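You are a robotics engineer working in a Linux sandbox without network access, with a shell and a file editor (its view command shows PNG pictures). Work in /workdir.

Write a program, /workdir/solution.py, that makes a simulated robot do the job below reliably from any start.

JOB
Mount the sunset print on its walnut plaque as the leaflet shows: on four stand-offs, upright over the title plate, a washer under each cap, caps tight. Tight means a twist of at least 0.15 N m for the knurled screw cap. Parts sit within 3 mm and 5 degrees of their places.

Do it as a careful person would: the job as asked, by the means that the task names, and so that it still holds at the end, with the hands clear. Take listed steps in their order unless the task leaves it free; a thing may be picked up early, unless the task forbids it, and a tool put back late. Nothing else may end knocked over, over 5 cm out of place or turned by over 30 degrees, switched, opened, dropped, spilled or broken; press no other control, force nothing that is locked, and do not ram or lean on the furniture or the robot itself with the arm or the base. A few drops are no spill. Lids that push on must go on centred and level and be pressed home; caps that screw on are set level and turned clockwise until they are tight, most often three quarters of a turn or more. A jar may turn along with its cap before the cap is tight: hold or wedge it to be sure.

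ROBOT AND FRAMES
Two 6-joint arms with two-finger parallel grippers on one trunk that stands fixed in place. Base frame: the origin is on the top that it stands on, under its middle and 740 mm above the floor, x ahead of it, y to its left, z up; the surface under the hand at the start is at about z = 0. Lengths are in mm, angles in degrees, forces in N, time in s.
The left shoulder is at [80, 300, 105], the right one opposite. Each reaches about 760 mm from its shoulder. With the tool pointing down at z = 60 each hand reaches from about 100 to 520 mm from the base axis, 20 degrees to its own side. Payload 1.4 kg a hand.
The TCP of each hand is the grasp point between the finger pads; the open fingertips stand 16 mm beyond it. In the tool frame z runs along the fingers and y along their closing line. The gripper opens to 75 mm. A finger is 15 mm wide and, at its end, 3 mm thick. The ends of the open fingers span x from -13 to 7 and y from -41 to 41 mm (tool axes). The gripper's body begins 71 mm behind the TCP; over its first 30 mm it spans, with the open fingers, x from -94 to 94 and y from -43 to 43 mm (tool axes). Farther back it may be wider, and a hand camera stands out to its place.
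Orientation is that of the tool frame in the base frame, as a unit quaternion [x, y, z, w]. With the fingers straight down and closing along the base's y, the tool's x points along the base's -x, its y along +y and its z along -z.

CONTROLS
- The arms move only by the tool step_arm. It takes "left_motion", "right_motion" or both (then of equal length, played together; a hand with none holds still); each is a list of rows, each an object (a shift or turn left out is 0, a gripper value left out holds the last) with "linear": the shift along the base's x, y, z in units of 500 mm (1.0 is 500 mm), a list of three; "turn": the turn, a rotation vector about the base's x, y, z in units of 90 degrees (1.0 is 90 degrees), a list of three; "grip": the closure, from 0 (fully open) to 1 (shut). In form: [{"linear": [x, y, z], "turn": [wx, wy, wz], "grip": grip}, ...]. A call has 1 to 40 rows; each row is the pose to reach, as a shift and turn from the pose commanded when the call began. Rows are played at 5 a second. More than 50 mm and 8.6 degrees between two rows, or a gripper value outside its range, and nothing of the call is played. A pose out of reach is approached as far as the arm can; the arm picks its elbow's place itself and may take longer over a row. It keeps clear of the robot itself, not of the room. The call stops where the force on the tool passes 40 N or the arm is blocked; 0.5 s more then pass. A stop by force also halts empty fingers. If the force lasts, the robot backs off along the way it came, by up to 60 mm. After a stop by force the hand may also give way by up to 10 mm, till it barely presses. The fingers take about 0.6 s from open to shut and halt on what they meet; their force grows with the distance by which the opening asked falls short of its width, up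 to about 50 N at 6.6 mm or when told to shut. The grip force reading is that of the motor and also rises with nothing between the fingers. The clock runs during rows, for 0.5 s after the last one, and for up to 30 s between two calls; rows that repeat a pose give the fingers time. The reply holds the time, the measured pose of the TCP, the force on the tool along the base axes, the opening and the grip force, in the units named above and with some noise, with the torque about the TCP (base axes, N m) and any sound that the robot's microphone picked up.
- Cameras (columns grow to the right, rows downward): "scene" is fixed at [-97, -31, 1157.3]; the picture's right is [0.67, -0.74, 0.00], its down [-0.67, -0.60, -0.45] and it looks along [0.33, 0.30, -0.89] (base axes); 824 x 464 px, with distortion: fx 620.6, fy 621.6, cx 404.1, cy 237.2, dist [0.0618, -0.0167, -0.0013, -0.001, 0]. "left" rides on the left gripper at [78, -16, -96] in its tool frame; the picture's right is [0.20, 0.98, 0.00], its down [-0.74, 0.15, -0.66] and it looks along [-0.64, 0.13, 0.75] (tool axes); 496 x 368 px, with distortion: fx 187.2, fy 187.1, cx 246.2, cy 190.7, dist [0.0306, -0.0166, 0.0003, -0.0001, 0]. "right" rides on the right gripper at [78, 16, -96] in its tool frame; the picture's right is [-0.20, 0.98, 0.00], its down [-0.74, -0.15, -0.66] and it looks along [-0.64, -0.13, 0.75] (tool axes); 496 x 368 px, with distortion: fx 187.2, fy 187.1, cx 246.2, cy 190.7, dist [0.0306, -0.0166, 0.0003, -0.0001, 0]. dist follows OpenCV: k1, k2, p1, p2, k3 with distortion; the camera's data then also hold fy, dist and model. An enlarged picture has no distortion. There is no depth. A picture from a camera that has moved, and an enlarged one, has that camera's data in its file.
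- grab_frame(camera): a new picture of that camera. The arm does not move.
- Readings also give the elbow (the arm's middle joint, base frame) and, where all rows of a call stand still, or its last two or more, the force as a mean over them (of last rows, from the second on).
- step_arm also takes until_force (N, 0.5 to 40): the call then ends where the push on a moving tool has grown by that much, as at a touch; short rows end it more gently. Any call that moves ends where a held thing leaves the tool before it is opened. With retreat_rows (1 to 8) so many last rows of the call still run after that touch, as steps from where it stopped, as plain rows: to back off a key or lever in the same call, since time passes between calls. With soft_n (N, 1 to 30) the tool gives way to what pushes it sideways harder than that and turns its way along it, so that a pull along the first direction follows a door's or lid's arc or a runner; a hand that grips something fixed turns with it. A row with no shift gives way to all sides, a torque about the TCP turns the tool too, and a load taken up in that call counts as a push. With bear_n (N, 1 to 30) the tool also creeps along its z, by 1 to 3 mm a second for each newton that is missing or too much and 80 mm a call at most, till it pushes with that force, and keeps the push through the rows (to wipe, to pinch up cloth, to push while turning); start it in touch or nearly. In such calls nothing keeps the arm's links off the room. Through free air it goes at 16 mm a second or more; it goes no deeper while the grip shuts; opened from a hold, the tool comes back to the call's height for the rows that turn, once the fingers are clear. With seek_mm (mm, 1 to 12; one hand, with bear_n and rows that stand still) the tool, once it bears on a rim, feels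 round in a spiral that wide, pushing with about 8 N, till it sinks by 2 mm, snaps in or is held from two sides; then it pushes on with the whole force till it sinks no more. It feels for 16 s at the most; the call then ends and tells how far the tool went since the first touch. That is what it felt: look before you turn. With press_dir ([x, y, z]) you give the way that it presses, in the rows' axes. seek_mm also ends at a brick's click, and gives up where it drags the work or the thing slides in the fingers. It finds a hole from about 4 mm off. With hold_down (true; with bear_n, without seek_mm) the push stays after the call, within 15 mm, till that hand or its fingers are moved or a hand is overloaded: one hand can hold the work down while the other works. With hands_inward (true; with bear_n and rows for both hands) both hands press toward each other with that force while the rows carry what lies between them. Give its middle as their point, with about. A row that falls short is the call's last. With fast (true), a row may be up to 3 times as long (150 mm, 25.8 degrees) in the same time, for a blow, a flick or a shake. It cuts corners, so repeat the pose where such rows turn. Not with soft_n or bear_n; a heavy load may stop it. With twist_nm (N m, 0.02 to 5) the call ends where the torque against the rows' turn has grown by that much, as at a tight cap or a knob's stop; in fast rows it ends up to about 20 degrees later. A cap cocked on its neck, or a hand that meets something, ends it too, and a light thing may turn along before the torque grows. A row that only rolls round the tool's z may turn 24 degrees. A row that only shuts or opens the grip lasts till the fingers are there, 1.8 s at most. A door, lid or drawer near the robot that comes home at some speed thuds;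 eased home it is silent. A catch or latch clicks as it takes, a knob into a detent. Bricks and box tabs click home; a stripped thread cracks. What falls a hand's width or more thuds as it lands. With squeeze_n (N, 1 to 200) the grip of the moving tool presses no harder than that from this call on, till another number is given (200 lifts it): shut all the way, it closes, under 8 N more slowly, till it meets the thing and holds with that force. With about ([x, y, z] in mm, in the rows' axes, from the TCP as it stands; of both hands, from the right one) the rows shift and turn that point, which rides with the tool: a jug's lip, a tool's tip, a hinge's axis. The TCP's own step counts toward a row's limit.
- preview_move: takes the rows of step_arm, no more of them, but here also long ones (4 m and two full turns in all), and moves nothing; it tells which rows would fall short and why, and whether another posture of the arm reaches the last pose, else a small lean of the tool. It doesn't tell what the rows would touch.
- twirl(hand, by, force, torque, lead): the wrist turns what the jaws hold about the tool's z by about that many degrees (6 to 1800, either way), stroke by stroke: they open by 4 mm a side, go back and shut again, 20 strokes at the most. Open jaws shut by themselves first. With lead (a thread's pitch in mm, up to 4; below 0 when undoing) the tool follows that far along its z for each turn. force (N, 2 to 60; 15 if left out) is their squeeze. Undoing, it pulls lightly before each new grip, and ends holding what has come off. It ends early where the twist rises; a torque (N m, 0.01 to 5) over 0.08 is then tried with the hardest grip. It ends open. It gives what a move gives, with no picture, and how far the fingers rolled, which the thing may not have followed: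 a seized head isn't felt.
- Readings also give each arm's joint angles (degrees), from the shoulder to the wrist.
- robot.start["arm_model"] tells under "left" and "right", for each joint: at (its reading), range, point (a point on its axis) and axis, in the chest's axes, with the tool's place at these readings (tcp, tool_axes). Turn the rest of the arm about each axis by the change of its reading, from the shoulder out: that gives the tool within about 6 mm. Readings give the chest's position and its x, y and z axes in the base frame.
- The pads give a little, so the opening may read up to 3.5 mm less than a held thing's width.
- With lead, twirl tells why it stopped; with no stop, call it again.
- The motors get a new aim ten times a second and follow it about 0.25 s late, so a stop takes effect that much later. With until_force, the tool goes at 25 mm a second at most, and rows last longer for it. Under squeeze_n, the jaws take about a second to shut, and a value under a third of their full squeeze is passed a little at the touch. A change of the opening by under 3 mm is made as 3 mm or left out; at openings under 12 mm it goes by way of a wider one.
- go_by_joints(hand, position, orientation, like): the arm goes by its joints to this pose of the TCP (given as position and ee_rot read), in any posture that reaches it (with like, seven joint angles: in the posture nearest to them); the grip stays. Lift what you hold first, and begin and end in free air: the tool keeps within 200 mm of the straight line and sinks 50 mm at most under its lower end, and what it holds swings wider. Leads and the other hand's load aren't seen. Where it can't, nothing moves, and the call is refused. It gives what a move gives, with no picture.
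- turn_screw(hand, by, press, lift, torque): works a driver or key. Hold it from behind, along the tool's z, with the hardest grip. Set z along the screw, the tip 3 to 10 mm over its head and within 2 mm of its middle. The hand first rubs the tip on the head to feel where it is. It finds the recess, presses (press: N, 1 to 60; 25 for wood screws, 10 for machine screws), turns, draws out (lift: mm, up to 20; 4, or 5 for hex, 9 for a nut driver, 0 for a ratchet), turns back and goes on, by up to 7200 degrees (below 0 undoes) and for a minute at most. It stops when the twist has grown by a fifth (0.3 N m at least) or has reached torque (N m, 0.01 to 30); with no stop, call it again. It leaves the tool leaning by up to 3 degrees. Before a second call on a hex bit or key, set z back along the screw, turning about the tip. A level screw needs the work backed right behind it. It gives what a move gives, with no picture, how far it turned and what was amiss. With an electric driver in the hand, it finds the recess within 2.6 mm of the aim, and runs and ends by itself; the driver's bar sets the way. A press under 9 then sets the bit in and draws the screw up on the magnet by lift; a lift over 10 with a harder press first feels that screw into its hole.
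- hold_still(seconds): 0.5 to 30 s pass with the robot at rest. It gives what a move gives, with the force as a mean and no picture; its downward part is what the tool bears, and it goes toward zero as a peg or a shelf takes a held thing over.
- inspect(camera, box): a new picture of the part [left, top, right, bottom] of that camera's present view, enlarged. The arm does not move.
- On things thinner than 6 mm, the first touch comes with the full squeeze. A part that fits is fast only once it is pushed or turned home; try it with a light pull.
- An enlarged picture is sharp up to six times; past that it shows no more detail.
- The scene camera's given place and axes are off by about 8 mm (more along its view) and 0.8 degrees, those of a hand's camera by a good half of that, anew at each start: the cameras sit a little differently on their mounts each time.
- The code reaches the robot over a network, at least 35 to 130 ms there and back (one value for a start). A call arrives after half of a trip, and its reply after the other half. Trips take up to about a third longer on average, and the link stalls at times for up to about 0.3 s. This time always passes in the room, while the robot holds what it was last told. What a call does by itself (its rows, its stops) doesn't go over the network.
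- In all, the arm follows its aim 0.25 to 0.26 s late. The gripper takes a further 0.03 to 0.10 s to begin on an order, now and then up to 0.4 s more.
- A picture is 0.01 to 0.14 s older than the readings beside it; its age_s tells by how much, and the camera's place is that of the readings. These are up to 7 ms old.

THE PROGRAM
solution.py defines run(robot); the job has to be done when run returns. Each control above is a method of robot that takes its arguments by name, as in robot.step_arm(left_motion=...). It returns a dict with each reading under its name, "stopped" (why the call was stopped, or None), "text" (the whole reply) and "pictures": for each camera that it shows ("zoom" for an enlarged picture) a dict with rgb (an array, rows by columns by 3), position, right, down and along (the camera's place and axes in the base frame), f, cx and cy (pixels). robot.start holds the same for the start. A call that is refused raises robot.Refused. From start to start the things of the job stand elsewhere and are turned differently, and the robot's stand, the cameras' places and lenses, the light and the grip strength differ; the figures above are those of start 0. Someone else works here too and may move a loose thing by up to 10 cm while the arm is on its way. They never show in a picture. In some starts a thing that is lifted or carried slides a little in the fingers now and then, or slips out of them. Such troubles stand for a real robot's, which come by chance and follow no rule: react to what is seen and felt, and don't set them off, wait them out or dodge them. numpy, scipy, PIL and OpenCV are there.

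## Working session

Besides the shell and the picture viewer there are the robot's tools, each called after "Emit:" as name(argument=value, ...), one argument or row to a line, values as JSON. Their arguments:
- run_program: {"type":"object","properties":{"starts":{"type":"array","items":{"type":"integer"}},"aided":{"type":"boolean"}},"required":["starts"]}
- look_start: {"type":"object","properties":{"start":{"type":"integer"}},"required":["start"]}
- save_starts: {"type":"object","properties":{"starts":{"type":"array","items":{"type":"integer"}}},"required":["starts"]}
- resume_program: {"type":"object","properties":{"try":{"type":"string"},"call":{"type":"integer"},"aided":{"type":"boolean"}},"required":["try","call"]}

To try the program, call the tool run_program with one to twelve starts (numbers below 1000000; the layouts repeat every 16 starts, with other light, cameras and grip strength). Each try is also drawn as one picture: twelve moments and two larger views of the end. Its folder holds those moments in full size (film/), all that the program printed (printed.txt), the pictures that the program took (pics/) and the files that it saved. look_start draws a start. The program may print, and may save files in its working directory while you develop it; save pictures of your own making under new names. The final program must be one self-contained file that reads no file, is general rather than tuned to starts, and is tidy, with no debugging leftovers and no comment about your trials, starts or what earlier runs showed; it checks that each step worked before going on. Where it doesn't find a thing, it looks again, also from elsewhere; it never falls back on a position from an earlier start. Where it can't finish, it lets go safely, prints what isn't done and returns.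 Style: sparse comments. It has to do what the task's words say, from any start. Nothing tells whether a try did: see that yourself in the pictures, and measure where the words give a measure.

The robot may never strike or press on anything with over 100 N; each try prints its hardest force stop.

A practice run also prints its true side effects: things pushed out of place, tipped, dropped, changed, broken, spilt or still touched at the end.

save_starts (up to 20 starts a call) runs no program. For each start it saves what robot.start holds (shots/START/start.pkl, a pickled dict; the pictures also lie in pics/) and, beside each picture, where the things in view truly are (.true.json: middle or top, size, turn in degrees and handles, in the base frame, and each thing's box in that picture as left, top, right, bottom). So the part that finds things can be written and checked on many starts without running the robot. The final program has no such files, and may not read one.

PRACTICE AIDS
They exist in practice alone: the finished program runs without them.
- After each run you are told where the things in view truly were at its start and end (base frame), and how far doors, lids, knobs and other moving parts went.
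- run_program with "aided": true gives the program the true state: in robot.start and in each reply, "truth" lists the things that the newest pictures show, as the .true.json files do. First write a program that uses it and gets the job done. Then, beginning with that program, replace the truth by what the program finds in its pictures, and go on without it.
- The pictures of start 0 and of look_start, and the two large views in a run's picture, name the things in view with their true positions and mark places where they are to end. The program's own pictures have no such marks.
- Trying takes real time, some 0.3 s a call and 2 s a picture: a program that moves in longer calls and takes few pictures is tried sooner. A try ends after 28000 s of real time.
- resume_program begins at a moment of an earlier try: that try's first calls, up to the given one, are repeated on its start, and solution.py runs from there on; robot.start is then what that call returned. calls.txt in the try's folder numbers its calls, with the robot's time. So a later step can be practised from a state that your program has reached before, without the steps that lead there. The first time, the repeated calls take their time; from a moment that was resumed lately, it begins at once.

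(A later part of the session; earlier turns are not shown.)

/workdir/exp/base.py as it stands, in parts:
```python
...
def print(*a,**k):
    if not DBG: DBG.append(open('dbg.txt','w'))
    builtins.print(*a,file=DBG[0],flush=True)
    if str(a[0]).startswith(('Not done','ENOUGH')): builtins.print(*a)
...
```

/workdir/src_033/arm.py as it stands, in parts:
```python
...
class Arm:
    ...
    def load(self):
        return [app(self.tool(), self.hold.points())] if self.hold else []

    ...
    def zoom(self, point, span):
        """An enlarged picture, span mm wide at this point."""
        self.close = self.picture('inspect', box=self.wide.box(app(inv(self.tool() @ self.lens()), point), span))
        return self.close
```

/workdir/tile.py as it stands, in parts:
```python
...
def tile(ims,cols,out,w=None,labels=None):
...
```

Emit:
run_program(
  starts=[196,197,198,199,200,201,202,203,204,205,206,207],
)

```text
start 196: the program ran to its end; ended at 1278 s after 726 calls; force stops 0; side effects: none; picture: runs/033_start196/film.png
truly, at the start (base frame, mm): walnut plaque middle [222.0, 14.0, 25.0], turned -100.0 degrees; sunset metal print middle [252.0, 292.0, 41.0], turned -63.0 degrees; stand-off barrel middle [454.0, -143.0, 10.0], turned -46.0 degrees; stand-off barrel middle [198.0, -181.0, 10.0], turned 153.0 degrees; stand-off barrel middle [448.0, -327.0, 10.0], turned -127.0 degrees; stand-off barrel middle [122.0, -417.0, 10.0], turned -115.0 degrees; knurled screw cap middle [424.0, -80.0, 6.0], turned -139.0 degrees; knurled screw cap middle [340.0, -403.0, 10.0], turned -135.0 degrees; knurled screw cap middle [486.0, -102.0, 6.0], turned 89.0 degrees; knurled screw cap middle [544.0, -375.0, 6.0], turned -48.0 degrees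; hardware board middle [323.0, -290.0, 10.0], turned -90.0 degrees; print rest middle [252.0, 292.0, 20.0], turned -66.0 degrees; leaflet middle [621.0, -24.0, 133.0], turned -87.0 degrees; window frame middle [463.0, -610.0, 14.0], turned -92.0 degrees; transfer card middle [291.0, -605.0, 14.0], turned -87.0 degrees
truly, at the end (base frame, mm): walnut plaque middle [221.0, 11.0, 25.0], turned -101.0 degrees; sunset metal print middle [229.0, 9.0, 40.0], turned -101.0 degrees; nylon washer middle [292.0, 85.0, 42.0], turned -47.0 degrees; nylon washer middle [198.0, 103.0, 42.0], turned 146.0 degrees; knurled screw cap middle [292.0, 85.0, 49.0], turned -60.0 degrees; knurled screw cap middle [198.0, 103.0, 49.0], turned 162.0 degrees; print rest middle [252.0, 292.0, 20.0], turned -66.0 degrees; transfer card middle [291.0, -605.0, 14.0], turned -87.0 degrees; hardware board middle [323.0, -289.0, 10.0], turned -90.0 degrees; register board middle [298.0, -880.0, 15.0], turned -90.0 degrees; window frame middle [463.0, -610.0, 14.0], turned -92.0 degrees

start 197: the program ran to its end; ended at 1113 s after 641 calls; force stops 0; side effects: none; picture: runs/033_start197/film.png
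truly, at the start (base frame, mm): walnut plaque middle [314.0, 430.0, 25.0], turned 10.0 degrees; sunset metal print middle [383.0, 711.0, 41.0], turned -59.0 degrees; stand-off barrel middle [163.0, 257.0, 10.0], turned -54.0 degrees; nylon washer middle [261.0, 235.0, 19.0], turned 178.0 degrees; stand-off barrel middle [460.0, 224.0, 10.0], turned -119.0 degrees; nylon washer middle [259.0, 183.0, 19.0], turned 178.0 degrees; stand-off barrel middle [338.0, 230.0, 18.0], turned -88.0 degrees; nylon washer middle [257.0, 131.0, 19.0], turned 178.0 degrees; stand-off barrel middle [383.0, 9.0, 10.0], turned -125.0 degrees; nylon washer middle [256.0, 79.0, 19.0], turned 178.0 degrees; knurled screw cap middle [459.0, 139.0, 6.0], turned -180.0 degrees; knurled screw cap middle [179.0, 178.0, 6.0], turned 98.0 degrees; knurled screw cap middle [152.0, 51.0, 6.0], turned -61.0 degrees; knurled screw cap middle [325.0, 6.0, 6.0], turned 14.0 degrees; window frame middle [463.0, -210.0, 14.0], turned -92.0 degrees; transfer card middle [291.0, -205.0, 14.0], turned -87.0 degrees
truly, at the end (base frame, mm): walnut plaque middle [313.0, 429.0, 25.0], turned 10.0 degrees; sunset metal print middle [313.0, 437.0, 40.0], turned 10.0 degrees; nylon washer middle [219.0, 469.0, 42.0], turned -121.0 degrees; nylon washer middle [405.0, 404.0, 42.0], turned -53.0 degrees; nylon washer middle [235.0, 375.0, 42.0], turned -153.0 degrees; stand-off barrel middle [388.0, 499.0, 29.0], turned 119.0 degrees; nylon washer middle [388.0, 499.0, 42.0], turned 89.0 degrees; knurled screw cap middle [219.0, 470.0, 49.0], turned -114.0 degrees; knurled screw cap middle [235.0, 375.0, 49.0], turned 121.0 degrees; knurled screw cap middle [388.0, 499.0, 49.0], turned -168.0 degrees; knurled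 screw cap middle [405.0, 405.0, 49.0], turned 56.0 degrees; register board middle [298.0, -480.0, 15.0], turned -90.0 degrees; small photo panel middle [283.0, -672.0, 18.0], turned -88.0 degrees; small photo panel middle [283.0, -760.0, 18.0], turned -93.0 degrees; panel rest middle [283.0, -760.0, 9.0], turned -90.0 degrees; print rest middle [383.0, 711.0, 20.0], turned -62.0 degrees

start 198: the program ran to its end; ended at 1250 s after 732 calls; force stops 0; side effects: none; picture: runs/033_start198/film.png
truly, at the start (base frame, mm): walnut plaque middle [312.0, 536.0, 25.0], turned -106.0 degrees; sunset metal print middle [325.0, 828.0, 41.0], turned -48.0 degrees; stand-off barrel middle [88.0, 535.0, 10.0], turned -92.0 degrees; nylon washer middle [215.0, 338.0, 19.0], turned -180.0 degrees; stand-off barrel middle [399.0, 116.0, 10.0], turned -66.0 degrees; nylon washer middle [215.0, 286.0, 19.0], turned -180.0 degrees; stand-off barrel middle [261.0, 355.0, 18.0], turned -119.0 degrees; nylon washer middle [215.0, 234.0, 19.0], turned -180.0 degrees; stand-off barrel middle [319.0, 265.0, 18.0], turned -156.0 degrees; nylon washer middle [215.0, 182.0, 19.0], turned -180.0 degrees; knurled screw cap middle [144.0, 316.0, 6.0], turned -111.0 degrees; knurled screw cap middle [270.0, 125.0, 6.0], turned -154.0 degrees; knurled screw cap middle [467.0, 218.0, 6.0], turned 7.0 degrees; knurled screw cap middle [323.0, 327.0, 14.0], turned 36.0 degrees; hardware board middle [273.0, 260.0, 10.0], turned -90.0 degrees; leaflet middle [587.0, -330.0, 133.0], turned -90.0 degrees
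truly, at the end (base frame, mm): walnut plaque middle [311.0, 535.0, 25.0], turned -106.0 degrees; sunset metal print middle [319.0, 533.0, 40.0], turned -107.0 degrees; stand-off barrel middle [341.0, 437.0, 29.0], turned -36.0 degrees; nylon washer middle [341.0, 437.0, 42.0], turned 158.0 degrees; nylon washer middle [249.0, 464.0, 42.0], turned -27.0 degrees; stand-off barrel middle [298.0, 629.0, 29.0], turned 105.0 degrees; stand-off barrel middle [390.0, 602.0, 29.0], turned -141.0 degrees; nylon washer middle [389.0, 602.0, 42.0], turned 48.0 degrees; knurled screw cap middle [390.0, 602.0, 49.0], turned 115.0 degrees; knurled screw cap middle [249.0, 464.0, 49.0], turned -112.0 degrees; knurled screw cap middle [341.0, 437.0, 49.0], turned -156.0 degrees; knurled screw cap middle [297.0, 629.0, 49.0], turned -56.0 degrees; small photo panel middle [233.0, -522.0, 18.0], turned -88.0 degrees; small photo panel middle [233.0, -610.0, 18.0], turned -93.0 degrees; panel rest middle [233.0, -610.0, 9.0], turned -90.0 degrees; small photo panel middle [233.0, -698.0, 18.0], turned -89.0 degrees

start 199: the program ran to its end; ended at 1480 s after 845 calls; force stops 0; side effects: none; picture: runs/033_start199/film.png
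truly, at the start (base frame, mm): walnut plaque middle [288.0, 215.0, 25.0], turned -170.0 degrees; sunset metal print middle [309.0, 486.0, 41.0], turned -58.0 degrees; stand-off barrel middle [314.0, -146.0, 18.0], turned 0.0 degrees; nylon washer middle [166.0, -50.0, 19.0], turned -155.0 degrees; stand-off barrel middle [463.0, 17.0, 10.0], turned 77.0 degrees; nylon washer middle [188.0, -97.0, 19.0], turned -155.0 degrees; stand-off barrel middle [107.0, 154.0, 10.0], turned 12.0 degrees; nylon washer middle [210.0, -144.0, 19.0], turned -155.0 degrees; stand-off barrel middle [358.0, -264.0, 10.0], turned 136.0 degrees; nylon washer middle [231.0, -192.0, 19.0], turned -155.0 degrees; knurled screw cap middle [412.0, -5.0, 6.0], turned -74.0 degrees; knurled screw cap middle [357.0, -176.0, 10.0], turned 136.0 degrees; knurled screw cap middle [213.0, -261.0, 6.0], turned 32.0 degrees; knurled screw cap middle [508.0, -99.0, 6.0], turned 92.0 degrees; window frame middle [463.0, -410.0, 14.0], turned -92.0 degrees; transfer card middle [291.0, -405.0, 14.0], turned -87.0 degrees
truly, at the end (base frame, mm): walnut plaque middle [286.0, 214.0, 25.0], turned -170.0 degrees; sunset metal print middle [287.0, 204.0, 40.0], turned -170.0 degrees; nylon washer middle [365.0, 267.0, 42.0], turned 94.0 degrees; stand-off barrel middle [211.0, 144.0, 29.0], turned -103.0 degrees; nylon washer middle [211.0, 144.0, 42.0], turned -123.0 degrees; nylon washer middle [195.0, 238.0, 42.0], turned 69.0 degrees; stand-off barrel middle [381.0, 172.0, 29.0], turned 178.0 degrees; nylon washer middle [380.0, 172.0, 42.0], turned 50.0 degrees; knurled screw cap middle [211.0, 144.0, 49.0], turned 64.0 degrees; knurled screw cap middle [381.0, 172.0, 49.0], turned 74.0 degrees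; knurled screw cap middle [365.0, 267.0, 49.0], turned -126.0 degrees; knurled screw cap middle [195.0, 238.0, 49.0], turned 55.0 degrees; print rest middle [309.0, 486.0, 20.0], turned -61.0 degrees; transfer card middle [291.0, -405.0, 14.0], turned -87.0 degrees; register board middle [298.0, -680.0, 15.0], turned -90.0 degrees; small photo panel middle [283.0, -872.0, 18.0], turned -88.0 degrees

start 200: the program ran to its end; ended at 1233 s after 672 calls; force stops 0; side effects: none; picture: runs/033_start200/film.png
truly, at the start (base frame, mm): walnut plaque middle [282.0, 424.0, 25.0], turned -93.0 degrees; sunset metal print middle [286.0, 710.0, 41.0], turned -102.0 degrees; stand-off barrel middle [495.0, 168.0, 10.0], turned -119.0 degrees; nylon washer middle [265.0, 188.0, 19.0], turned -180.0 degrees; stand-off barrel middle [448.0, 316.0, 10.0], turned -61.0 degrees; nylon washer middle [265.0, 136.0, 19.0], turned -180.0 degrees; stand-off barrel middle [263.0, 265.0, 10.0], turned -138.0 degrees; nylon washer middle [265.0, 84.0, 19.0], turned -180.0 degrees; stand-off barrel middle [440.0, 29.0, 10.0], turned 76.0 degrees; nylon washer middle [265.0, 32.0, 19.0], turned -180.0 degrees; knurled screw cap middle [426.0, -41.0, 6.0], turned 144.0 degrees; knurled screw cap middle [453.0, 465.0, 6.0], turned -9.0 degrees; knurled screw cap middle [513.0, 104.0, 6.0], turned -41.0 degrees; knurled screw cap middle [121.0, 26.0, 6.0], turned -57.0 degrees; window frame middle [463.0, -210.0, 14.0], turned -92.0 degrees; transfer card middle [291.0, -205.0, 14.0], turned -87.0 degrees
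truly, at the end (base frame, mm): walnut plaque middle [280.0, 421.0, 25.0], turned -93.0 degrees; sunset metal print middle [288.0, 420.0, 40.0], turned -93.0 degrees; stand-off barrel middle [340.0, 505.0, 29.0], turned -55.0 degrees; nylon washer middle [332.0, 333.0, 42.0], turned 35.0 degrees; stand-off barrel middle [236.0, 337.0, 29.0], turned 134.0 degrees; nylon washer middle [237.0, 338.0, 42.0], turned -153.0 degrees; stand-off barrel middle [332.0, 333.0, 29.0], turned -156.0 degrees; nylon washer middle [341.0, 504.0, 42.0], turned -177.0 degrees; knurled screw cap middle [332.0, 333.0, 49.0], turned 10.0 degrees; knurled screw cap middle [236.0, 337.0, 49.0], turned -42.0 degrees; knurled screw cap middle [341.0, 504.0, 49.0], turned -41.0 degrees; register board middle [298.0, -480.0, 15.0], turned -90.0 degrees; small photo panel middle [283.0, -672.0, 18.0], turned -88.0 degrees; print rest middle [285.0, 711.0, 20.0], turned -105.0 degrees; small photo panel middle [283.0, -760.0, 18.0], turned -93.0 degrees; panel rest middle [283.0, -760.0, 9.0], turned -90.0 degrees

start 201: the program ran to its end; ended at 1264 s after 779 calls; force stops 0; side effects: none; picture: runs/033_start201/film.png
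truly, at the start (base frame, mm): walnut plaque middle [271.0, 398.0, 25.0], turned 110.0 degrees; sunset metal print middle [281.0, 694.0, 41.0], turned -81.0 degrees; stand-off barrel middle [516.0, 125.0, 10.0], turned -94.0 degrees; nylon washer middle [265.0, 188.0, 19.0], turned 180.0 degrees; stand-off barrel middle [132.0, 94.0, 10.0], turned 178.0 degrees; nylon washer middle [265.0, 136.0, 19.0], turned 180.0 degrees; stand-off barrel middle [459.0, 312.0, 10.0], turned -41.0 degrees; nylon washer middle [265.0, 84.0, 19.0], turned 180.0 degrees; stand-off barrel middle [202.0, 209.0, 10.0], turned -14.0 degrees; nylon washer middle [265.0, 32.0, 19.0], turned 180.0 degrees; knurled screw cap middle [469.0, 219.0, 6.0], turned 57.0 degrees; knurled screw cap middle [460.0, 102.0, 6.0], turned -69.0 degrees; knurled screw cap middle [160.0, -16.0, 6.0], turned -146.0 degrees; knurled screw cap middle [317.0, -2.0, 11.0], turned 95.0 degrees; window frame middle [463.0, -210.0, 14.0], turned -92.0 degrees; transfer card middle [291.0, -205.0, 14.0], turned -87.0 degrees
truly, at the end (base frame, mm): walnut plaque middle [268.0, 396.0, 25.0], turned 110.0 degrees; sunset metal print middle [261.0, 394.0, 40.0], turned 110.0 degrees; stand-off barrel middle [276.0, 490.0, 29.0], turned 137.0 degrees; nylon washer middle [185.0, 457.0, 42.0], turned 80.0 degrees; stand-off barrel middle [244.0, 296.0, 29.0], turned 98.0 degrees; nylon washer middle [276.0, 490.0, 42.0], turned 88.0 degrees; knurled screw cap middle [186.0, 457.0, 49.0], turned 82.0 degrees; knurled screw cap middle [244.0, 296.0, 49.0], turned -56.0 degrees; knurled screw cap middle [335.0, 329.0, 49.0], turned -81.0 degrees; knurled screw cap middle [276.0, 490.0, 49.0], turned 160.0 degrees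; register board middle [298.0, -480.0, 15.0], turned -90.0 degrees; small photo panel middle [283.0, -672.0, 18.0], turned -88.0 degrees; print rest middle [281.0, 694.0, 20.0], turned -84.0 degrees; small photo panel middle [283.0, -760.0, 18.0], turned -93.0 degrees; panel rest middle [283.0, -760.0, 9.0], turned -90.0 degrees; small photo panel middle [283.0, -848.0, 18.0], turned -89.0 degrees

start 202: the program ran to its end; ended at 1234 s after 713 calls; force stops 0; side effects: none; picture: runs/033_start202/film.png
truly, at the start (base frame, mm): walnut plaque middle [316.0, 379.0, 25.0], turned -89.0 degrees; sunset metal print middle [418.0, 680.0, 41.0], turned -68.0 degrees; stand-off barrel middle [136.0, 249.0, 10.0], turned -135.0 degrees; nylon washer middle [328.0, 185.0, 19.0], turned 163.0 degrees; stand-off barrel middle [396.0, 156.0, 18.0], turned 47.0 degrees; stand-off barrel middle [450.0, 20.0, 10.0], turned -114.0 degrees; knurled screw cap middle [496.0, 321.0, 6.0], turned -138.0 degrees; knurled screw cap middle [120.0, 111.0, 6.0], turned 72.0 degrees; knurled screw cap middle [208.0, 93.0, 6.0], turned -108.0 degrees; knurled screw cap middle [459.0, 256.0, 6.0], turned 59.0 degrees; window frame middle [463.0, -210.0, 14.0], turned -92.0 degrees; transfer card middle [291.0, -205.0, 14.0], turned -87.0 degrees; hardware board middle [361.0, 94.0, 10.0], turned -107.0 degrees; register board middle [298.0, -480.0, 15.0], turned -90.0 degrees; leaflet middle [630.0, 422.0, 133.0], turned -90.0 degrees; leaflet middle [637.0, -480.0, 133.0], turned -90.0 degrees
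truly, at the end (base frame, mm): walnut plaque middle [315.0, 378.0, 25.0], turned -89.0 degrees; sunset metal print middle [323.0, 379.0, 40.0], turned -89.0 degrees; stand-off barrel middle [371.0, 466.0, 29.0], turned 143.0 degrees; nylon washer middle [277.0, 292.0, 42.0], turned -155.0 degrees; stand-off barrel middle [373.0, 292.0, 29.0], turned -37.0 degrees; nylon washer middle [370.0, 465.0, 42.0], turned 143.0 degrees; knurled screw cap middle [370.0, 465.0, 49.0], turned 79.0 degrees; knurled screw cap middle [373.0, 293.0, 49.0], turned 124.0 degrees; knurled screw cap middle [274.0, 464.0, 49.0], turned 172.0 degrees; knurled screw cap middle [277.0, 292.0, 49.0], turned -121.0 degrees; register board middle [298.0, -480.0, 15.0], turned -90.0 degrees; small photo panel middle [283.0, -672.0, 18.0], turned -88.0 degrees; small photo panel middle [283.0, -760.0, 18.0], turned -93.0 degrees; panel rest middle [283.0, -760.0, 9.0], turned -90.0 degrees; print rest middle [418.0, 680.0, 20.0], turned -71.0 degrees; small photo panel middle [283.0, -848.0, 18.0], turned -89.0 degrees

start 203: the program ran to its end; ended at 1284 s after 752 calls; force stops 0; side effects: none; picture: runs/033_start203/film.png
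truly, at the start (base frame, mm): walnut plaque middle [285.0, 409.0, 25.0], turned 88.0 degrees; sunset metal print middle [353.0, 668.0, 41.0], turned -109.0 degrees; stand-off barrel middle [413.0, 516.0, 10.0], turned -30.0 degrees; nylon washer middle [256.0, 203.0, 19.0], turned -178.0 degrees; stand-off barrel middle [366.0, 119.0, 18.0], turned -99.0 degrees; nylon washer middle [257.0, 151.0, 19.0], turned -178.0 degrees; stand-off barrel middle [543.0, 75.0, 10.0], turned -11.0 degrees; nylon washer middle [259.0, 99.0, 19.0], turned -178.0 degrees; stand-off barrel middle [494.0, 45.0, 10.0], turned -138.0 degrees; nylon washer middle [261.0, 47.0, 19.0], turned -178.0 degrees; knurled screw cap middle [329.0, 24.0, 14.0], turned -52.0 degrees; knurled screw cap middle [448.0, 42.0, 6.0], turned 63.0 degrees; knurled screw cap middle [407.0, 194.0, 10.0], turned 106.0 degrees; knurled screw cap middle [122.0, 217.0, 6.0], turned 140.0 degrees; window frame middle [463.0, -210.0, 14.0], turned -92.0 degrees; transfer card middle [291.0, -205.0, 14.0], turned -87.0 degrees
truly, at the end (base frame, mm): walnut plaque middle [284.0, 407.0, 25.0], turned 88.0 degrees; sunset metal print middle [275.0, 406.0, 40.0], turned 88.0 degrees; nylon washer middle [224.0, 323.0, 42.0], turned -84.0 degrees; stand-off barrel middle [326.0, 492.0, 29.0], turned 90.0 degrees; nylon washer middle [320.0, 320.0, 42.0], turned -67.0 degrees; stand-off barrel middle [320.0, 320.0, 29.0], turned -111.0 degrees; nylon washer middle [327.0, 492.0, 42.0], turned 105.0 degrees; knurled screw cap middle [326.0, 492.0, 49.0], turned 161.0 degrees; knurled screw cap middle [224.0, 323.0, 49.0], turned -92.0 degrees; knurled screw cap middle [230.0, 495.0, 49.0], turned 98.0 degrees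; knurled screw cap middle [320.0, 320.0, 49.0], turned -112.0 degrees; register board middle [298.0, -480.0, 15.0], turned -90.0 degrees; small photo panel middle [283.0, -672.0, 18.0], turned -88.0 degrees; print rest middle [352.0, 666.0, 20.0], turned -112.0 degrees; small photo panel middle [283.0, -760.0, 18.0], turned -93.0 degrees; panel rest middle [283.0, -760.0, 9.0], turned -90.0 degrees

start 204: the program ran to its end; ended at 1233 s after 654 calls; force stops 0; side effects: none; picture: runs/033_start204/film.png
truly, at the start (base frame, mm): walnut plaque middle [277.0, 417.0, 25.0], turned -90.0 degrees; sunset metal print middle [227.0, 706.0, 41.0], turned -60.0 degrees; stand-off barrel middle [413.0, 264.0, 10.0], turned -103.0 degrees; nylon washer middle [244.0, 182.0, 19.0], turned -174.0 degrees; stand-off barrel middle [322.0, 70.0, 18.0], turned -1.0 degrees; nylon washer middle [250.0, 131.0, 19.0], turned -174.0 degrees; stand-off barrel middle [165.0, 186.0, 10.0], turned 107.0 degrees; nylon washer middle [255.0, 79.0, 19.0], turned -174.0 degrees; stand-off barrel middle [432.0, 362.0, 10.0], turned 135.0 degrees; nylon washer middle [261.0, 27.0, 19.0], turned -174.0 degrees; knurled screw cap middle [519.0, 53.0, 6.0], turned 151.0 degrees; knurled screw cap middle [333.0, 114.0, 14.0], turned -85.0 degrees; knurled screw cap middle [457.0, 171.0, 6.0], turned 58.0 degrees; knurled screw cap middle [371.0, 23.0, 14.0], turned -108.0 degrees; window frame middle [463.0, -210.0, 14.0], turned -92.0 degrees; transfer card middle [291.0, -205.0, 14.0], turned -87.0 degrees
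truly, at the end (base frame, mm): walnut plaque middle [275.0, 414.0, 25.0], turned -90.0 degrees; sunset metal print middle [284.0, 415.0, 40.0], turned -90.0 degrees; nylon washer middle [236.0, 328.0, 42.0], turned -23.0 degrees; stand-off barrel middle [331.0, 501.0, 29.0], turned -78.0 degrees; stand-off barrel middle [332.0, 329.0, 29.0], turned -173.0 degrees; nylon washer middle [332.0, 329.0, 42.0], turned -37.0 degrees; stand-off barrel middle [236.0, 328.0, 29.0], turned -22.0 degrees; nylon washer middle [331.0, 501.0, 42.0], turned 103.0 degrees; knurled screw cap middle [331.0, 500.0, 49.0], turned -169.0 degrees; knurled screw cap middle [236.0, 328.0, 49.0], turned 170.0 degrees; knurled screw cap middle [332.0, 328.0, 49.0], turned -48.0 degrees; print rest middle [226.0, 706.0, 20.0], turned -63.0 degrees; register board middle [298.0, -480.0, 15.0], turned -90.0 degrees; small photo panel middle [283.0, -672.0, 18.0], turned -88.0 degrees; panel rest middle [283.0, -760.0, 9.0], turned -90.0 degrees; small photo panel middle [283.0, -848.0, 18.0], turned -89.0 degrees

start 205: the program ran to its end; ended at 1587 s after 966 calls; force stops 0; side effects: none; picture: runs/033_start205/film.png
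truly, at the start (base frame, mm): walnut plaque middle [319.0, 104.0, 25.0], turned -87.0 degrees; sunset metal print middle [340.0, 356.0, 41.0], turned -97.0 degrees; stand-off barrel middle [493.0, 18.0, 10.0], turned -90.0 degrees; nylon washer middle [265.0, -112.0, 19.0], turned -180.0 degrees; stand-off barrel middle [452.0, 90.0, 10.0], turned -118.0 degrees; nylon washer middle [265.0, -164.0, 19.0], turned -180.0 degrees; stand-off barrel middle [455.0, -68.0, 10.0], turned 161.0 degrees; nylon washer middle [265.0, -216.0, 19.0], turned -180.0 degrees; stand-off barrel middle [80.0, -120.0, 10.0], turned -173.0 degrees; nylon washer middle [265.0, -268.0, 19.0], turned -180.0 degrees; knurled screw cap middle [366.0, -203.0, 14.0], turned 12.0 degrees; knurled screw cap middle [156.0, 130.0, 6.0], turned 43.0 degrees; knurled screw cap middle [460.0, -135.0, 6.0], turned -139.0 degrees; knurled screw cap middle [323.0, -326.0, 6.0], turned 83.0 degrees; hardware board middle [323.0, -190.0, 10.0], turned -90.0 degrees; window frame middle [463.0, -510.0, 14.0], turned -92.0 degrees
truly, at the end (base frame, mm): walnut plaque middle [320.0, 105.0, 25.0], turned -87.0 degrees; sunset metal print middle [329.0, 105.0, 40.0], turned -87.0 degrees; nylon washer middle [371.0, 194.0, 42.0], turned 39.0 degrees; nylon washer middle [276.0, 189.0, 42.0], turned 88.0 degrees; knurled screw cap middle [276.0, 188.0, 49.0], turned 149.0 degrees; knurled screw cap middle [372.0, 194.0, 49.0], turned 53.0 degrees; knurled screw cap middle [381.0, 22.0, 49.0], turned -108.0 degrees; knurled screw cap middle [286.0, 17.0, 49.0], turned -150.0 degrees; transfer card middle [291.0, -505.0, 14.0], turned -87.0 degrees; register board middle [298.0, -780.0, 15.0], turned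 -90.0 degrees; print rest middle [340.0, 356.0, 20.0], turned -100.0 degrees; window frame middle [463.0, -510.0, 14.0], turned -92.0 degrees

start 206: the program ran to its end; ended at 1415 s after 826 calls; force stops 0; side effects: none; picture: runs/033_start206/film.png
truly, at the start (base frame, mm): walnut plaque middle [303.0, 537.0, 25.0], turned -172.0 degrees; sunset metal print middle [280.0, 812.0, 41.0], turned -73.0 degrees; stand-off barrel middle [410.0, 381.0, 10.0], turned 150.0 degrees; nylon washer middle [206.0, 336.0, 19.0], turned 179.0 degrees; stand-off barrel middle [248.0, 233.0, 18.0], turned 158.0 degrees; nylon washer middle [205.0, 284.0, 19.0], turned 179.0 degrees; stand-off barrel middle [413.0, 251.0, 10.0], turned 117.0 degrees; nylon washer middle [204.0, 232.0, 19.0], turned 179.0 degrees; stand-off barrel middle [72.0, 103.0, 10.0], turned -164.0 degrees; nylon washer middle [203.0, 180.0, 19.0], turned 179.0 degrees; knurled screw cap middle [413.0, 169.0, 6.0], turned -74.0 degrees; knurled screw cap middle [305.0, 93.0, 6.0], turned 105.0 degrees; knurled screw cap middle [343.0, 387.0, 6.0], turned 87.0 degrees; knurled screw cap middle [136.0, 253.0, 6.0], turned -92.0 degrees; hardware board middle [262.0, 257.0, 10.0], turned -91.0 degrees; leaflet middle [587.0, -330.0, 133.0], turned -90.0 degrees
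truly, at the end (base frame, mm): walnut plaque middle [301.0, 533.0, 25.0], turned -171.0 degrees; sunset metal print middle [301.0, 525.0, 40.0], turned -171.0 degrees; stand-off barrel middle [394.0, 489.0, 29.0], turned -97.0 degrees; nylon washer middle [394.0, 491.0, 42.0], turned -3.0 degrees; nylon washer middle [225.0, 465.0, 42.0], turned -179.0 degrees; stand-off barrel middle [380.0, 584.0, 29.0], turned -37.0 degrees; nylon washer middle [381.0, 585.0, 42.0], turned -58.0 degrees; knurled screw cap middle [394.0, 490.0, 49.0], turned -44.0 degrees; knurled screw cap middle [224.0, 465.0, 49.0], turned 13.0 degrees; knurled screw cap middle [380.0, 585.0, 49.0], turned 28.0 degrees; small photo panel middle [233.0, -522.0, 18.0], turned -88.0 degrees; small photo panel middle [233.0, -610.0, 18.0], turned -93.0 degrees; panel rest middle [233.0, -610.0, 9.0], turned -90.0 degrees; small photo panel middle [233.0, -698.0, 18.0], turned -89.0 degrees; register board middle [248.0, -330.0, 15.0], turned -90.0 degrees; hardware board middle [262.0, 258.0, 10.0], turned -92.0 degrees

start 207: the program ran to its end; ended at 1914 s after 1290 calls; force stops 0; side effects: none; picture: runs/033_start207/film.png
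truly, at the start (base frame, mm): walnut plaque middle [293.0, 110.0, 25.0], turned -80.0 degrees; sunset metal print middle [245.0, 374.0, 41.0], turned -83.0 degrees; stand-off barrel middle [157.0, -189.0, 10.0], turned 10.0 degrees; nylon washer middle [270.0, -109.0, 19.0], turned -180.0 degrees; stand-off barrel middle [402.0, -257.0, 18.0], turned 71.0 degrees; nylon washer middle [270.0, -161.0, 19.0], turned -180.0 degrees; stand-off barrel middle [450.0, -72.0, 10.0], turned -29.0 degrees; nylon washer middle [270.0, -213.0, 19.0], turned -180.0 degrees; stand-off barrel middle [442.0, -26.0, 10.0], turned -40.0 degrees; nylon washer middle [270.0, -265.0, 19.0], turned -180.0 degrees; knurled screw cap middle [459.0, -132.0, 6.0], turned -14.0 degrees; knurled screw cap middle [474.0, -234.0, 6.0], turned -124.0 degrees; knurled screw cap middle [246.0, -354.0, 6.0], turned -64.0 degrees; knurled screw cap middle [199.0, -192.0, 6.0], turned 104.0 degrees; hardware board middle [328.0, -187.0, 10.0], turned -90.0 degrees; window frame middle [463.0, -510.0, 14.0], turned -92.0 degrees
truly, at the end (base frame, mm): walnut plaque middle [292.0, 110.0, 25.0], turned -80.0 degrees; sunset metal print middle [300.0, 111.0, 40.0], turned -80.0 degrees; nylon washer middle [334.0, 205.0, 42.0], turned 19.0 degrees; nylon washer middle [239.0, 189.0, 42.0], turned 84.0 degrees; knurled screw cap middle [362.0, 34.0, 49.0], turned 17.0 degrees; knurled screw cap middle [239.0, 188.0, 49.0], turned 128.0 degrees; knurled screw cap middle [267.0, 18.0, 49.0], turned 58.0 degrees; knurled screw cap middle [333.0, 204.0, 49.0], turned -42.0 degrees; transfer card middle [291.0, -505.0, 14.0], turned -87.0 degrees; print rest middle [245.0, 370.0, 20.0], turned -84.0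 degrees; register board middle [298.0, -780.0, 15.0], turned -90.0 degrees; window frame middle [463.0, -510.0, 14.0], turned -92.0 degrees
```

```bash
cd /workdir && md5sum solution.py && for s in $(seq 196 207); do echo "== $s: printed: [$(cat runs/033_start$s/printed.txt | head -5)]"; done; ls runs/033_start196 runs/033_start196/film; tail -5 runs/033_start196/calls.txt | cut -c1-250
```

```text
3035d9db0d0fe9de5709299ea0d6b802  solution.py
== 196: printed: []
== 197: printed: []
== 198: printed: []
== 199: printed: []
== 200: printed: []
== 201: printed: []
== 202: printed: []
== 203: printed: []
== 204: printed: []
== 205: printed: []
== 206: printed: []
== 207: printed: []
runs/033_start196:
calls.txt
film
film.png
pics
printed.txt
solution.py

runs/033_start196/film:
00_0s.png
01_42s.png
02_89s.png
03_126s.png
04_182s.png
05_303s.png
06_419s.png
07_647s.png
08_756s.png
09_884s.png
10_1094s.png
11_1278s.png
722 1270.6 s step_arm
723 1270.7 s grab_frame
724 1270.8 s inspect
725 1272.6 s step_arm
726 1277.7 s step_arm
```

View /workdir/runs/033_start196/film.png

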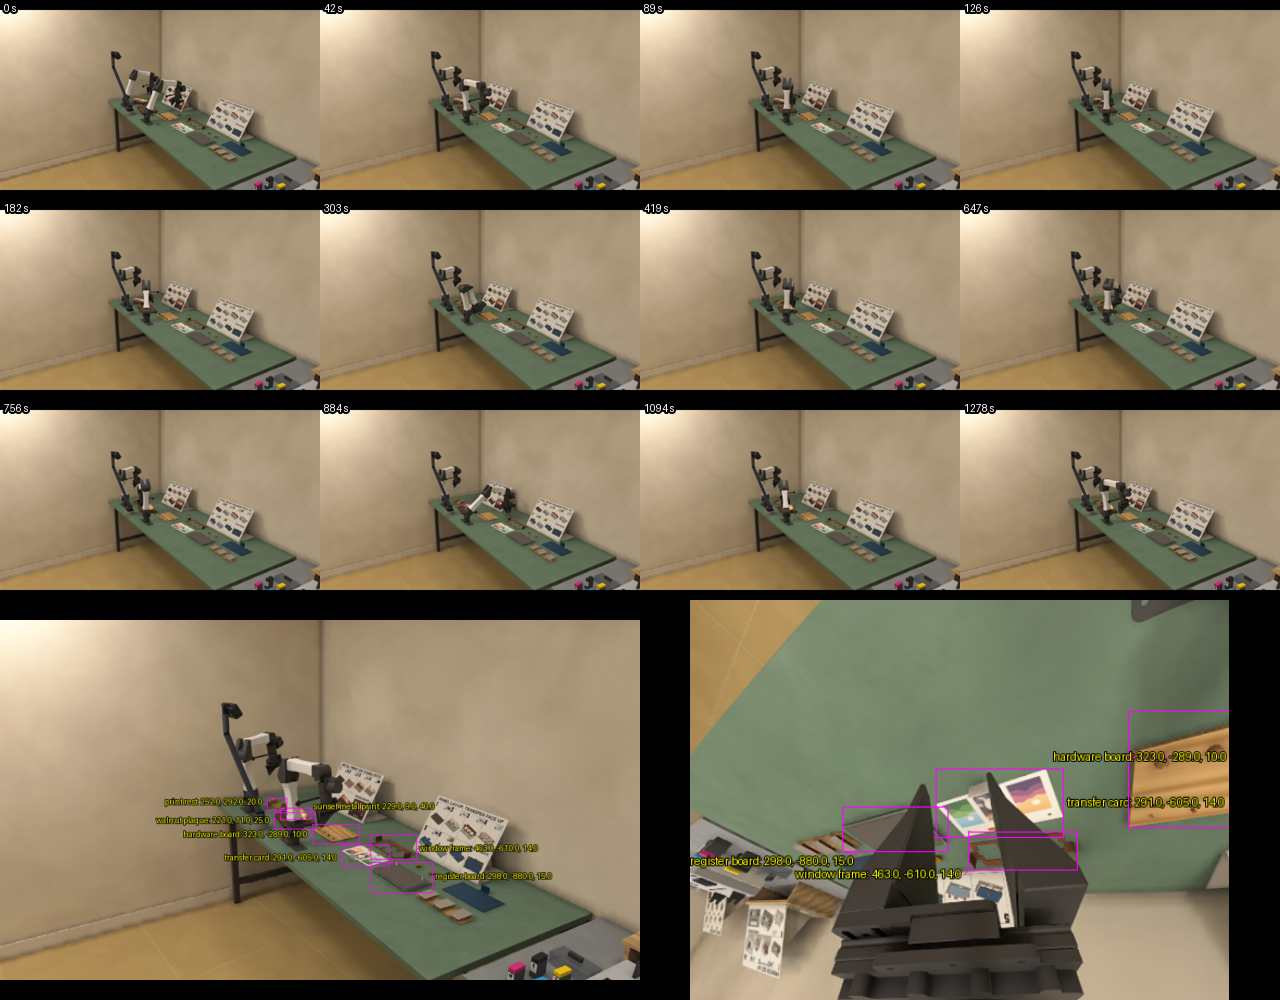

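```bash
cd /workdir && for s in 196 204 206 207; do echo "== $s: $(ls runs/033_start$s/pics/*.png | wc -l) pics"; ls runs/033_start$s/pics/*.png | xargs -n1 basename | tail -14 | tr '\n' ' '; echo; done; f=$(ls runs/033_start196/pics/*.json | tail -1); echo $f; cat $f | head -c 900; echo; cat tile.py; head -c 600 runs/033_start196/calls.txt
```

```text
== 196: 202 pics
682_zoom.png 686_right.png 687_zoom.png 689_right.png 691_right.png 692_zoom.png 698_left.png 699_zoom.png 710_left.png 711_zoom.png 741_left.png 742_zoom.png 782_left.png 783_zoom.png 
== 204: 204 pics
636_left.png 637_zoom.png 642_left.png 643_zoom.png 645_left.png 646_zoom.png 650_left.png 651_zoom.png 654_left.png 655_zoom.png 676_left.png 677_zoom.png 707_left.png 708_zoom.png 
== 206: 261 pics
817_left.png 818_zoom.png 820_left.png 821_zoom.png 823_left.png 824_zoom.png 828_left.png 829_zoom.png 834_left.png 835_zoom.png 856_left.png 857_zoom.png 883_left.png 884_zoom.png 
== 207: 400 pics
966_right.png 968_right.png 970_zoom.png 972_zoom.png 974_zoom.png 978_right.png 980_right.png 982_right.png 984_zoom.png 986_zoom.png 988_zoom.png 991_right.png 992_zoom.png 998_right.png 
runs/033_start196/pics/783_zoom.json
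{"position": [270.5, 9.7, 160.7], "right": [-0.9549, 0.296, 0.0237], "down": [0.2383, 0.7161, 0.6561], "along": [0.1772, 0.6321, -0.7543], "f": 803.1, "cx": 248.9, "cy": 277.1, "age_s": 0.032}
import sys,cv2,numpy as np
def tile(ims,cols,out,w=None,labels=None):
    h0=max(i.shape[0] for i in ims);w0=max(i.shape[1] for i in ims)
    rows=(len(ims)+cols-1)//cols
    S=np.zeros((rows*h0,cols*w0,3),np.uint8)
    for k,i in enumerate(ims):
        y,x=k//cols*h0,k%cols*w0
        S[y:y+i.shape[0],x:x+i.shape[1]]=i
        if labels: cv2.putText(S,str(labels[k]),(x+4,y+16),0,.5,(0,255,255),1,cv2.LINE_AA)
    if w and S.shape[1]>w: S=cv2.resize(S,None,fx=w/S.shape[1],fy=w/S.shape[1],interpolation=cv2.INTER_AREA)
    cv2.imwrite(out,S)
if __name__=='__main__':
    f=sys.argv[2:]
    tile([cv2.imread(x) for x in f],int(sys.argv[1]),'/workdir/v/a.png',1700,[x.split('/')[-1][:-4] for x in f])
1 4.6 s step_arm
2 4.7 s grab_frame
3 7.2 s step_arm
4 7.2 s grab_frame
5 9.7 s step_arm
6 9.8 s grab_frame
7 17.2 s step_arm
8 17.3 s grab_frame
9 21.0 s step_arm
10 25.2 s step_arm
11 25.3 s grab_frame
12 27.8 s step_arm
13 27.8 s grab_frame
14 30.3 s step_arm
15 30.4 s grab_frame
16 35.2 s step_arm
17 35.3 s grab_frame
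18 37.7 s step_arm
19 37.8 s grab_frame
20 42.3 s step_arm
21 42.4 s grab_frame
22 45.3 s step_arm
23 45.4 s grab_frame
24 45.6 s inspect
25 51.3 s step_arm
26 51.4 s grab_frame
27 51.5 s inspect
28 55.1 s step_arm
29 55.2 s grab_frame
30 55.4 s inspect
31 59.1 s step_arm
32 
```

```bash
cd /workdir && cat > t41.py <<'EOF'
import glob, cv2, re, sys
from tile import tile
def num(f): return int(f.split('/')[-1].split('_')[0])
ims, labels = [], []
for s in range(196, 208):
    fs = sorted((f for f in glob.glob(f'runs/033_start{s}/pics/*.png') if 'zoom' not in f and 'scene' not in f), key=num)
    ims.append(cv2.imread(fs[-1])); labels.append(f'{s} pic {num(fs[-1])}')
tile(ims, 4, 'v/end033_wide.png', 1984, labels)
ims, labels = [], []
for s in range(196, 208):
    fs = sorted((f for f in glob.glob(f'runs/033_start{s}/pics/*zoom.png')), key=num)
    ims.append(cv2.resize(cv2.imread(fs[-1]), (420, 420))); labels.append(f'{s} pic {num(fs[-1])}')
tile(ims, 4, 'v/end033_zoom.png', 1700, labels)
EOF
python3 t41.py
```

```text
(no output)
```

View /workdir/v/end033_wide.png

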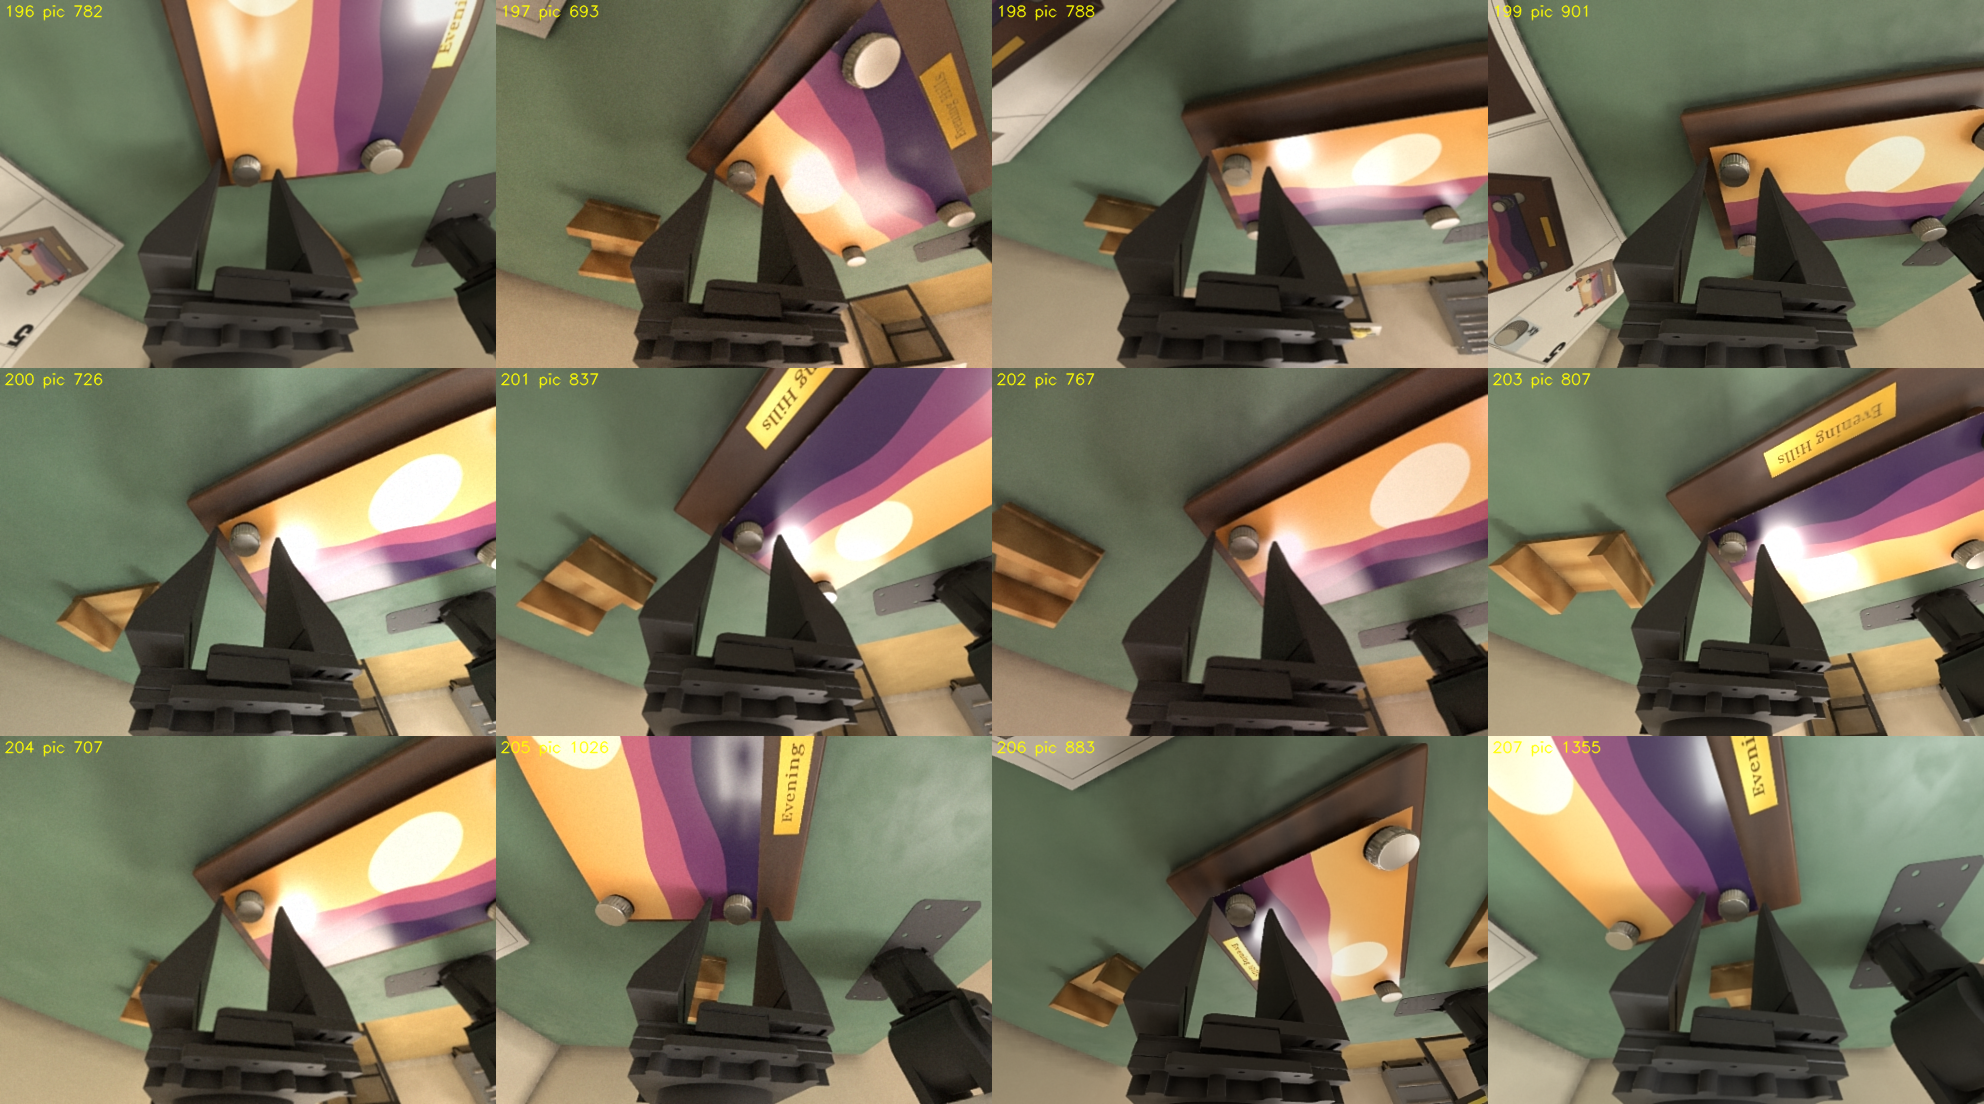

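```bash
cd /workdir && cat > t42.py <<'EOF'
import glob, cv2, json, math, numpy as np
from tile import tile
P = {196:(221,11,-101),197:(313,429,10),198:(311,535,-106),199:(286,214,-170),200:(280,421,-93),201:(268,396,110),
     202:(315,378,-89),203:(284,407,88),204:(275,414,-90),205:(320,105,-87),206:(301,533,-171),207:(292,110,-80)}
PR = {196:(229,9,-101),197:(313,437,10),198:(319,533,-107),199:(287,204,-170),200:(288,420,-93),201:(261,394,110),
     202:(323,379,-89),203:(275,406,88),204:(284,415,-90),205:(329,105,-87),206:(301,525,-171),207:(300,111,-80)}
def num(f): return int(f.split('/')[-1].split('_')[0])
ims, labels = [], []
for s,(x,y,a) in P.items():
    c,n = math.cos(math.radians(a)), math.sin(math.radians(a)); R = np.array([[c,-n],[n,c]])
    off = R.T @ (np.array(PR[s][:2]) - (x,y)) - (0, 8.7)
    studs = [np.array([x,y]) + R @ (u, 8.7+v) for u in (-86.3,86.3) for v in (-48.26,48.26)]
    last = {}
    for f in sorted(glob.glob(f'runs/033_start{s}/pics/*zoom.json'), key=num):
        j = json.load(open(f)); im = None
        h, w = cv2.imread(f[:-4]+'png').shape[:2]
        d = np.array(j['along']) + np.array(j['right'])*(w/2-j['cx'])/j['f'] + np.array(j['down'])*(h/2-j['cy'])/j['f']
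        p = np.array(j['position']); p = p + d*(50-p[2])/d[2]
        k = int(np.argmin([np.linalg.norm(p[:2]-q) for q in studs]))
        if np.linalg.norm(p[:2]-studs[k]) < 47: last[k] = f[:-4]+'png'
    print(s, 'print off its place', off.round(1), 'turn', PR[s][2]-a, {k: num(f) for k,f in sorted(last.items())})
    for k in range(4):
        im = cv2.imread(last[k]); h,w = im.shape[:2]
        ims.append(cv2.resize(im[h//5:4*h//5, w//5:4*w//5], (240,240))); labels.append(f'{s} ({studs[k][0]:.0f},{studs[k][1]:.0f})')
tile(ims, 8, 'v/end033_caps.png', 1920, labels)
EOF
python3 t42.py
```

```text
196 print off its place [ 0.4 -0.5] turn 0 {0: 668, 1: 783, 2: 575, 3: 475}
197 print off its place [ 1.4 -0.8] turn 0 {0: 510, 1: 425, 2: 600, 3: 694}
198 print off its place [-0.3 -0.5] turn -1 {0: 683, 1: 789, 2: 586, 3: 501}
199 print off its place [0.8 1.3] turn 0 {0: 611, 1: 902, 2: 772, 3: 491}
200 print off its place [ 0.6 -0.7] turn 0 {0: 635, 1: 727, 2: 546, 3: 443}
201 print off its place [ 0.5 -1.4] turn 0 {0: 719, 1: 627, 2: 838, 3: 539}
202 print off its place [-0.9 -0.7] turn 0 {0: 585, 1: 770, 2: 500, 3: 679}
203 print off its place [-1.3  0.3] turn 0 {0: 560, 1: 469, 2: 808, 3: 700}
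204 print off its place [-1.   0.3] turn 0 {0: 533, 1: 708, 2: 435, 3: 619}
205 print off its place [0.5 0.3] turn 0 {0: 1027, 1: 597, 2: 748, 3: 885}
206 print off its place [ 1.3 -0.8] turn 0 {0: 884, 1: 601, 2: 498, 3: 689}
207 print off its place [ 0.4 -0.6] turn 0 {0: 1356, 1: 1225, 2: 974, 3: 1118}
```

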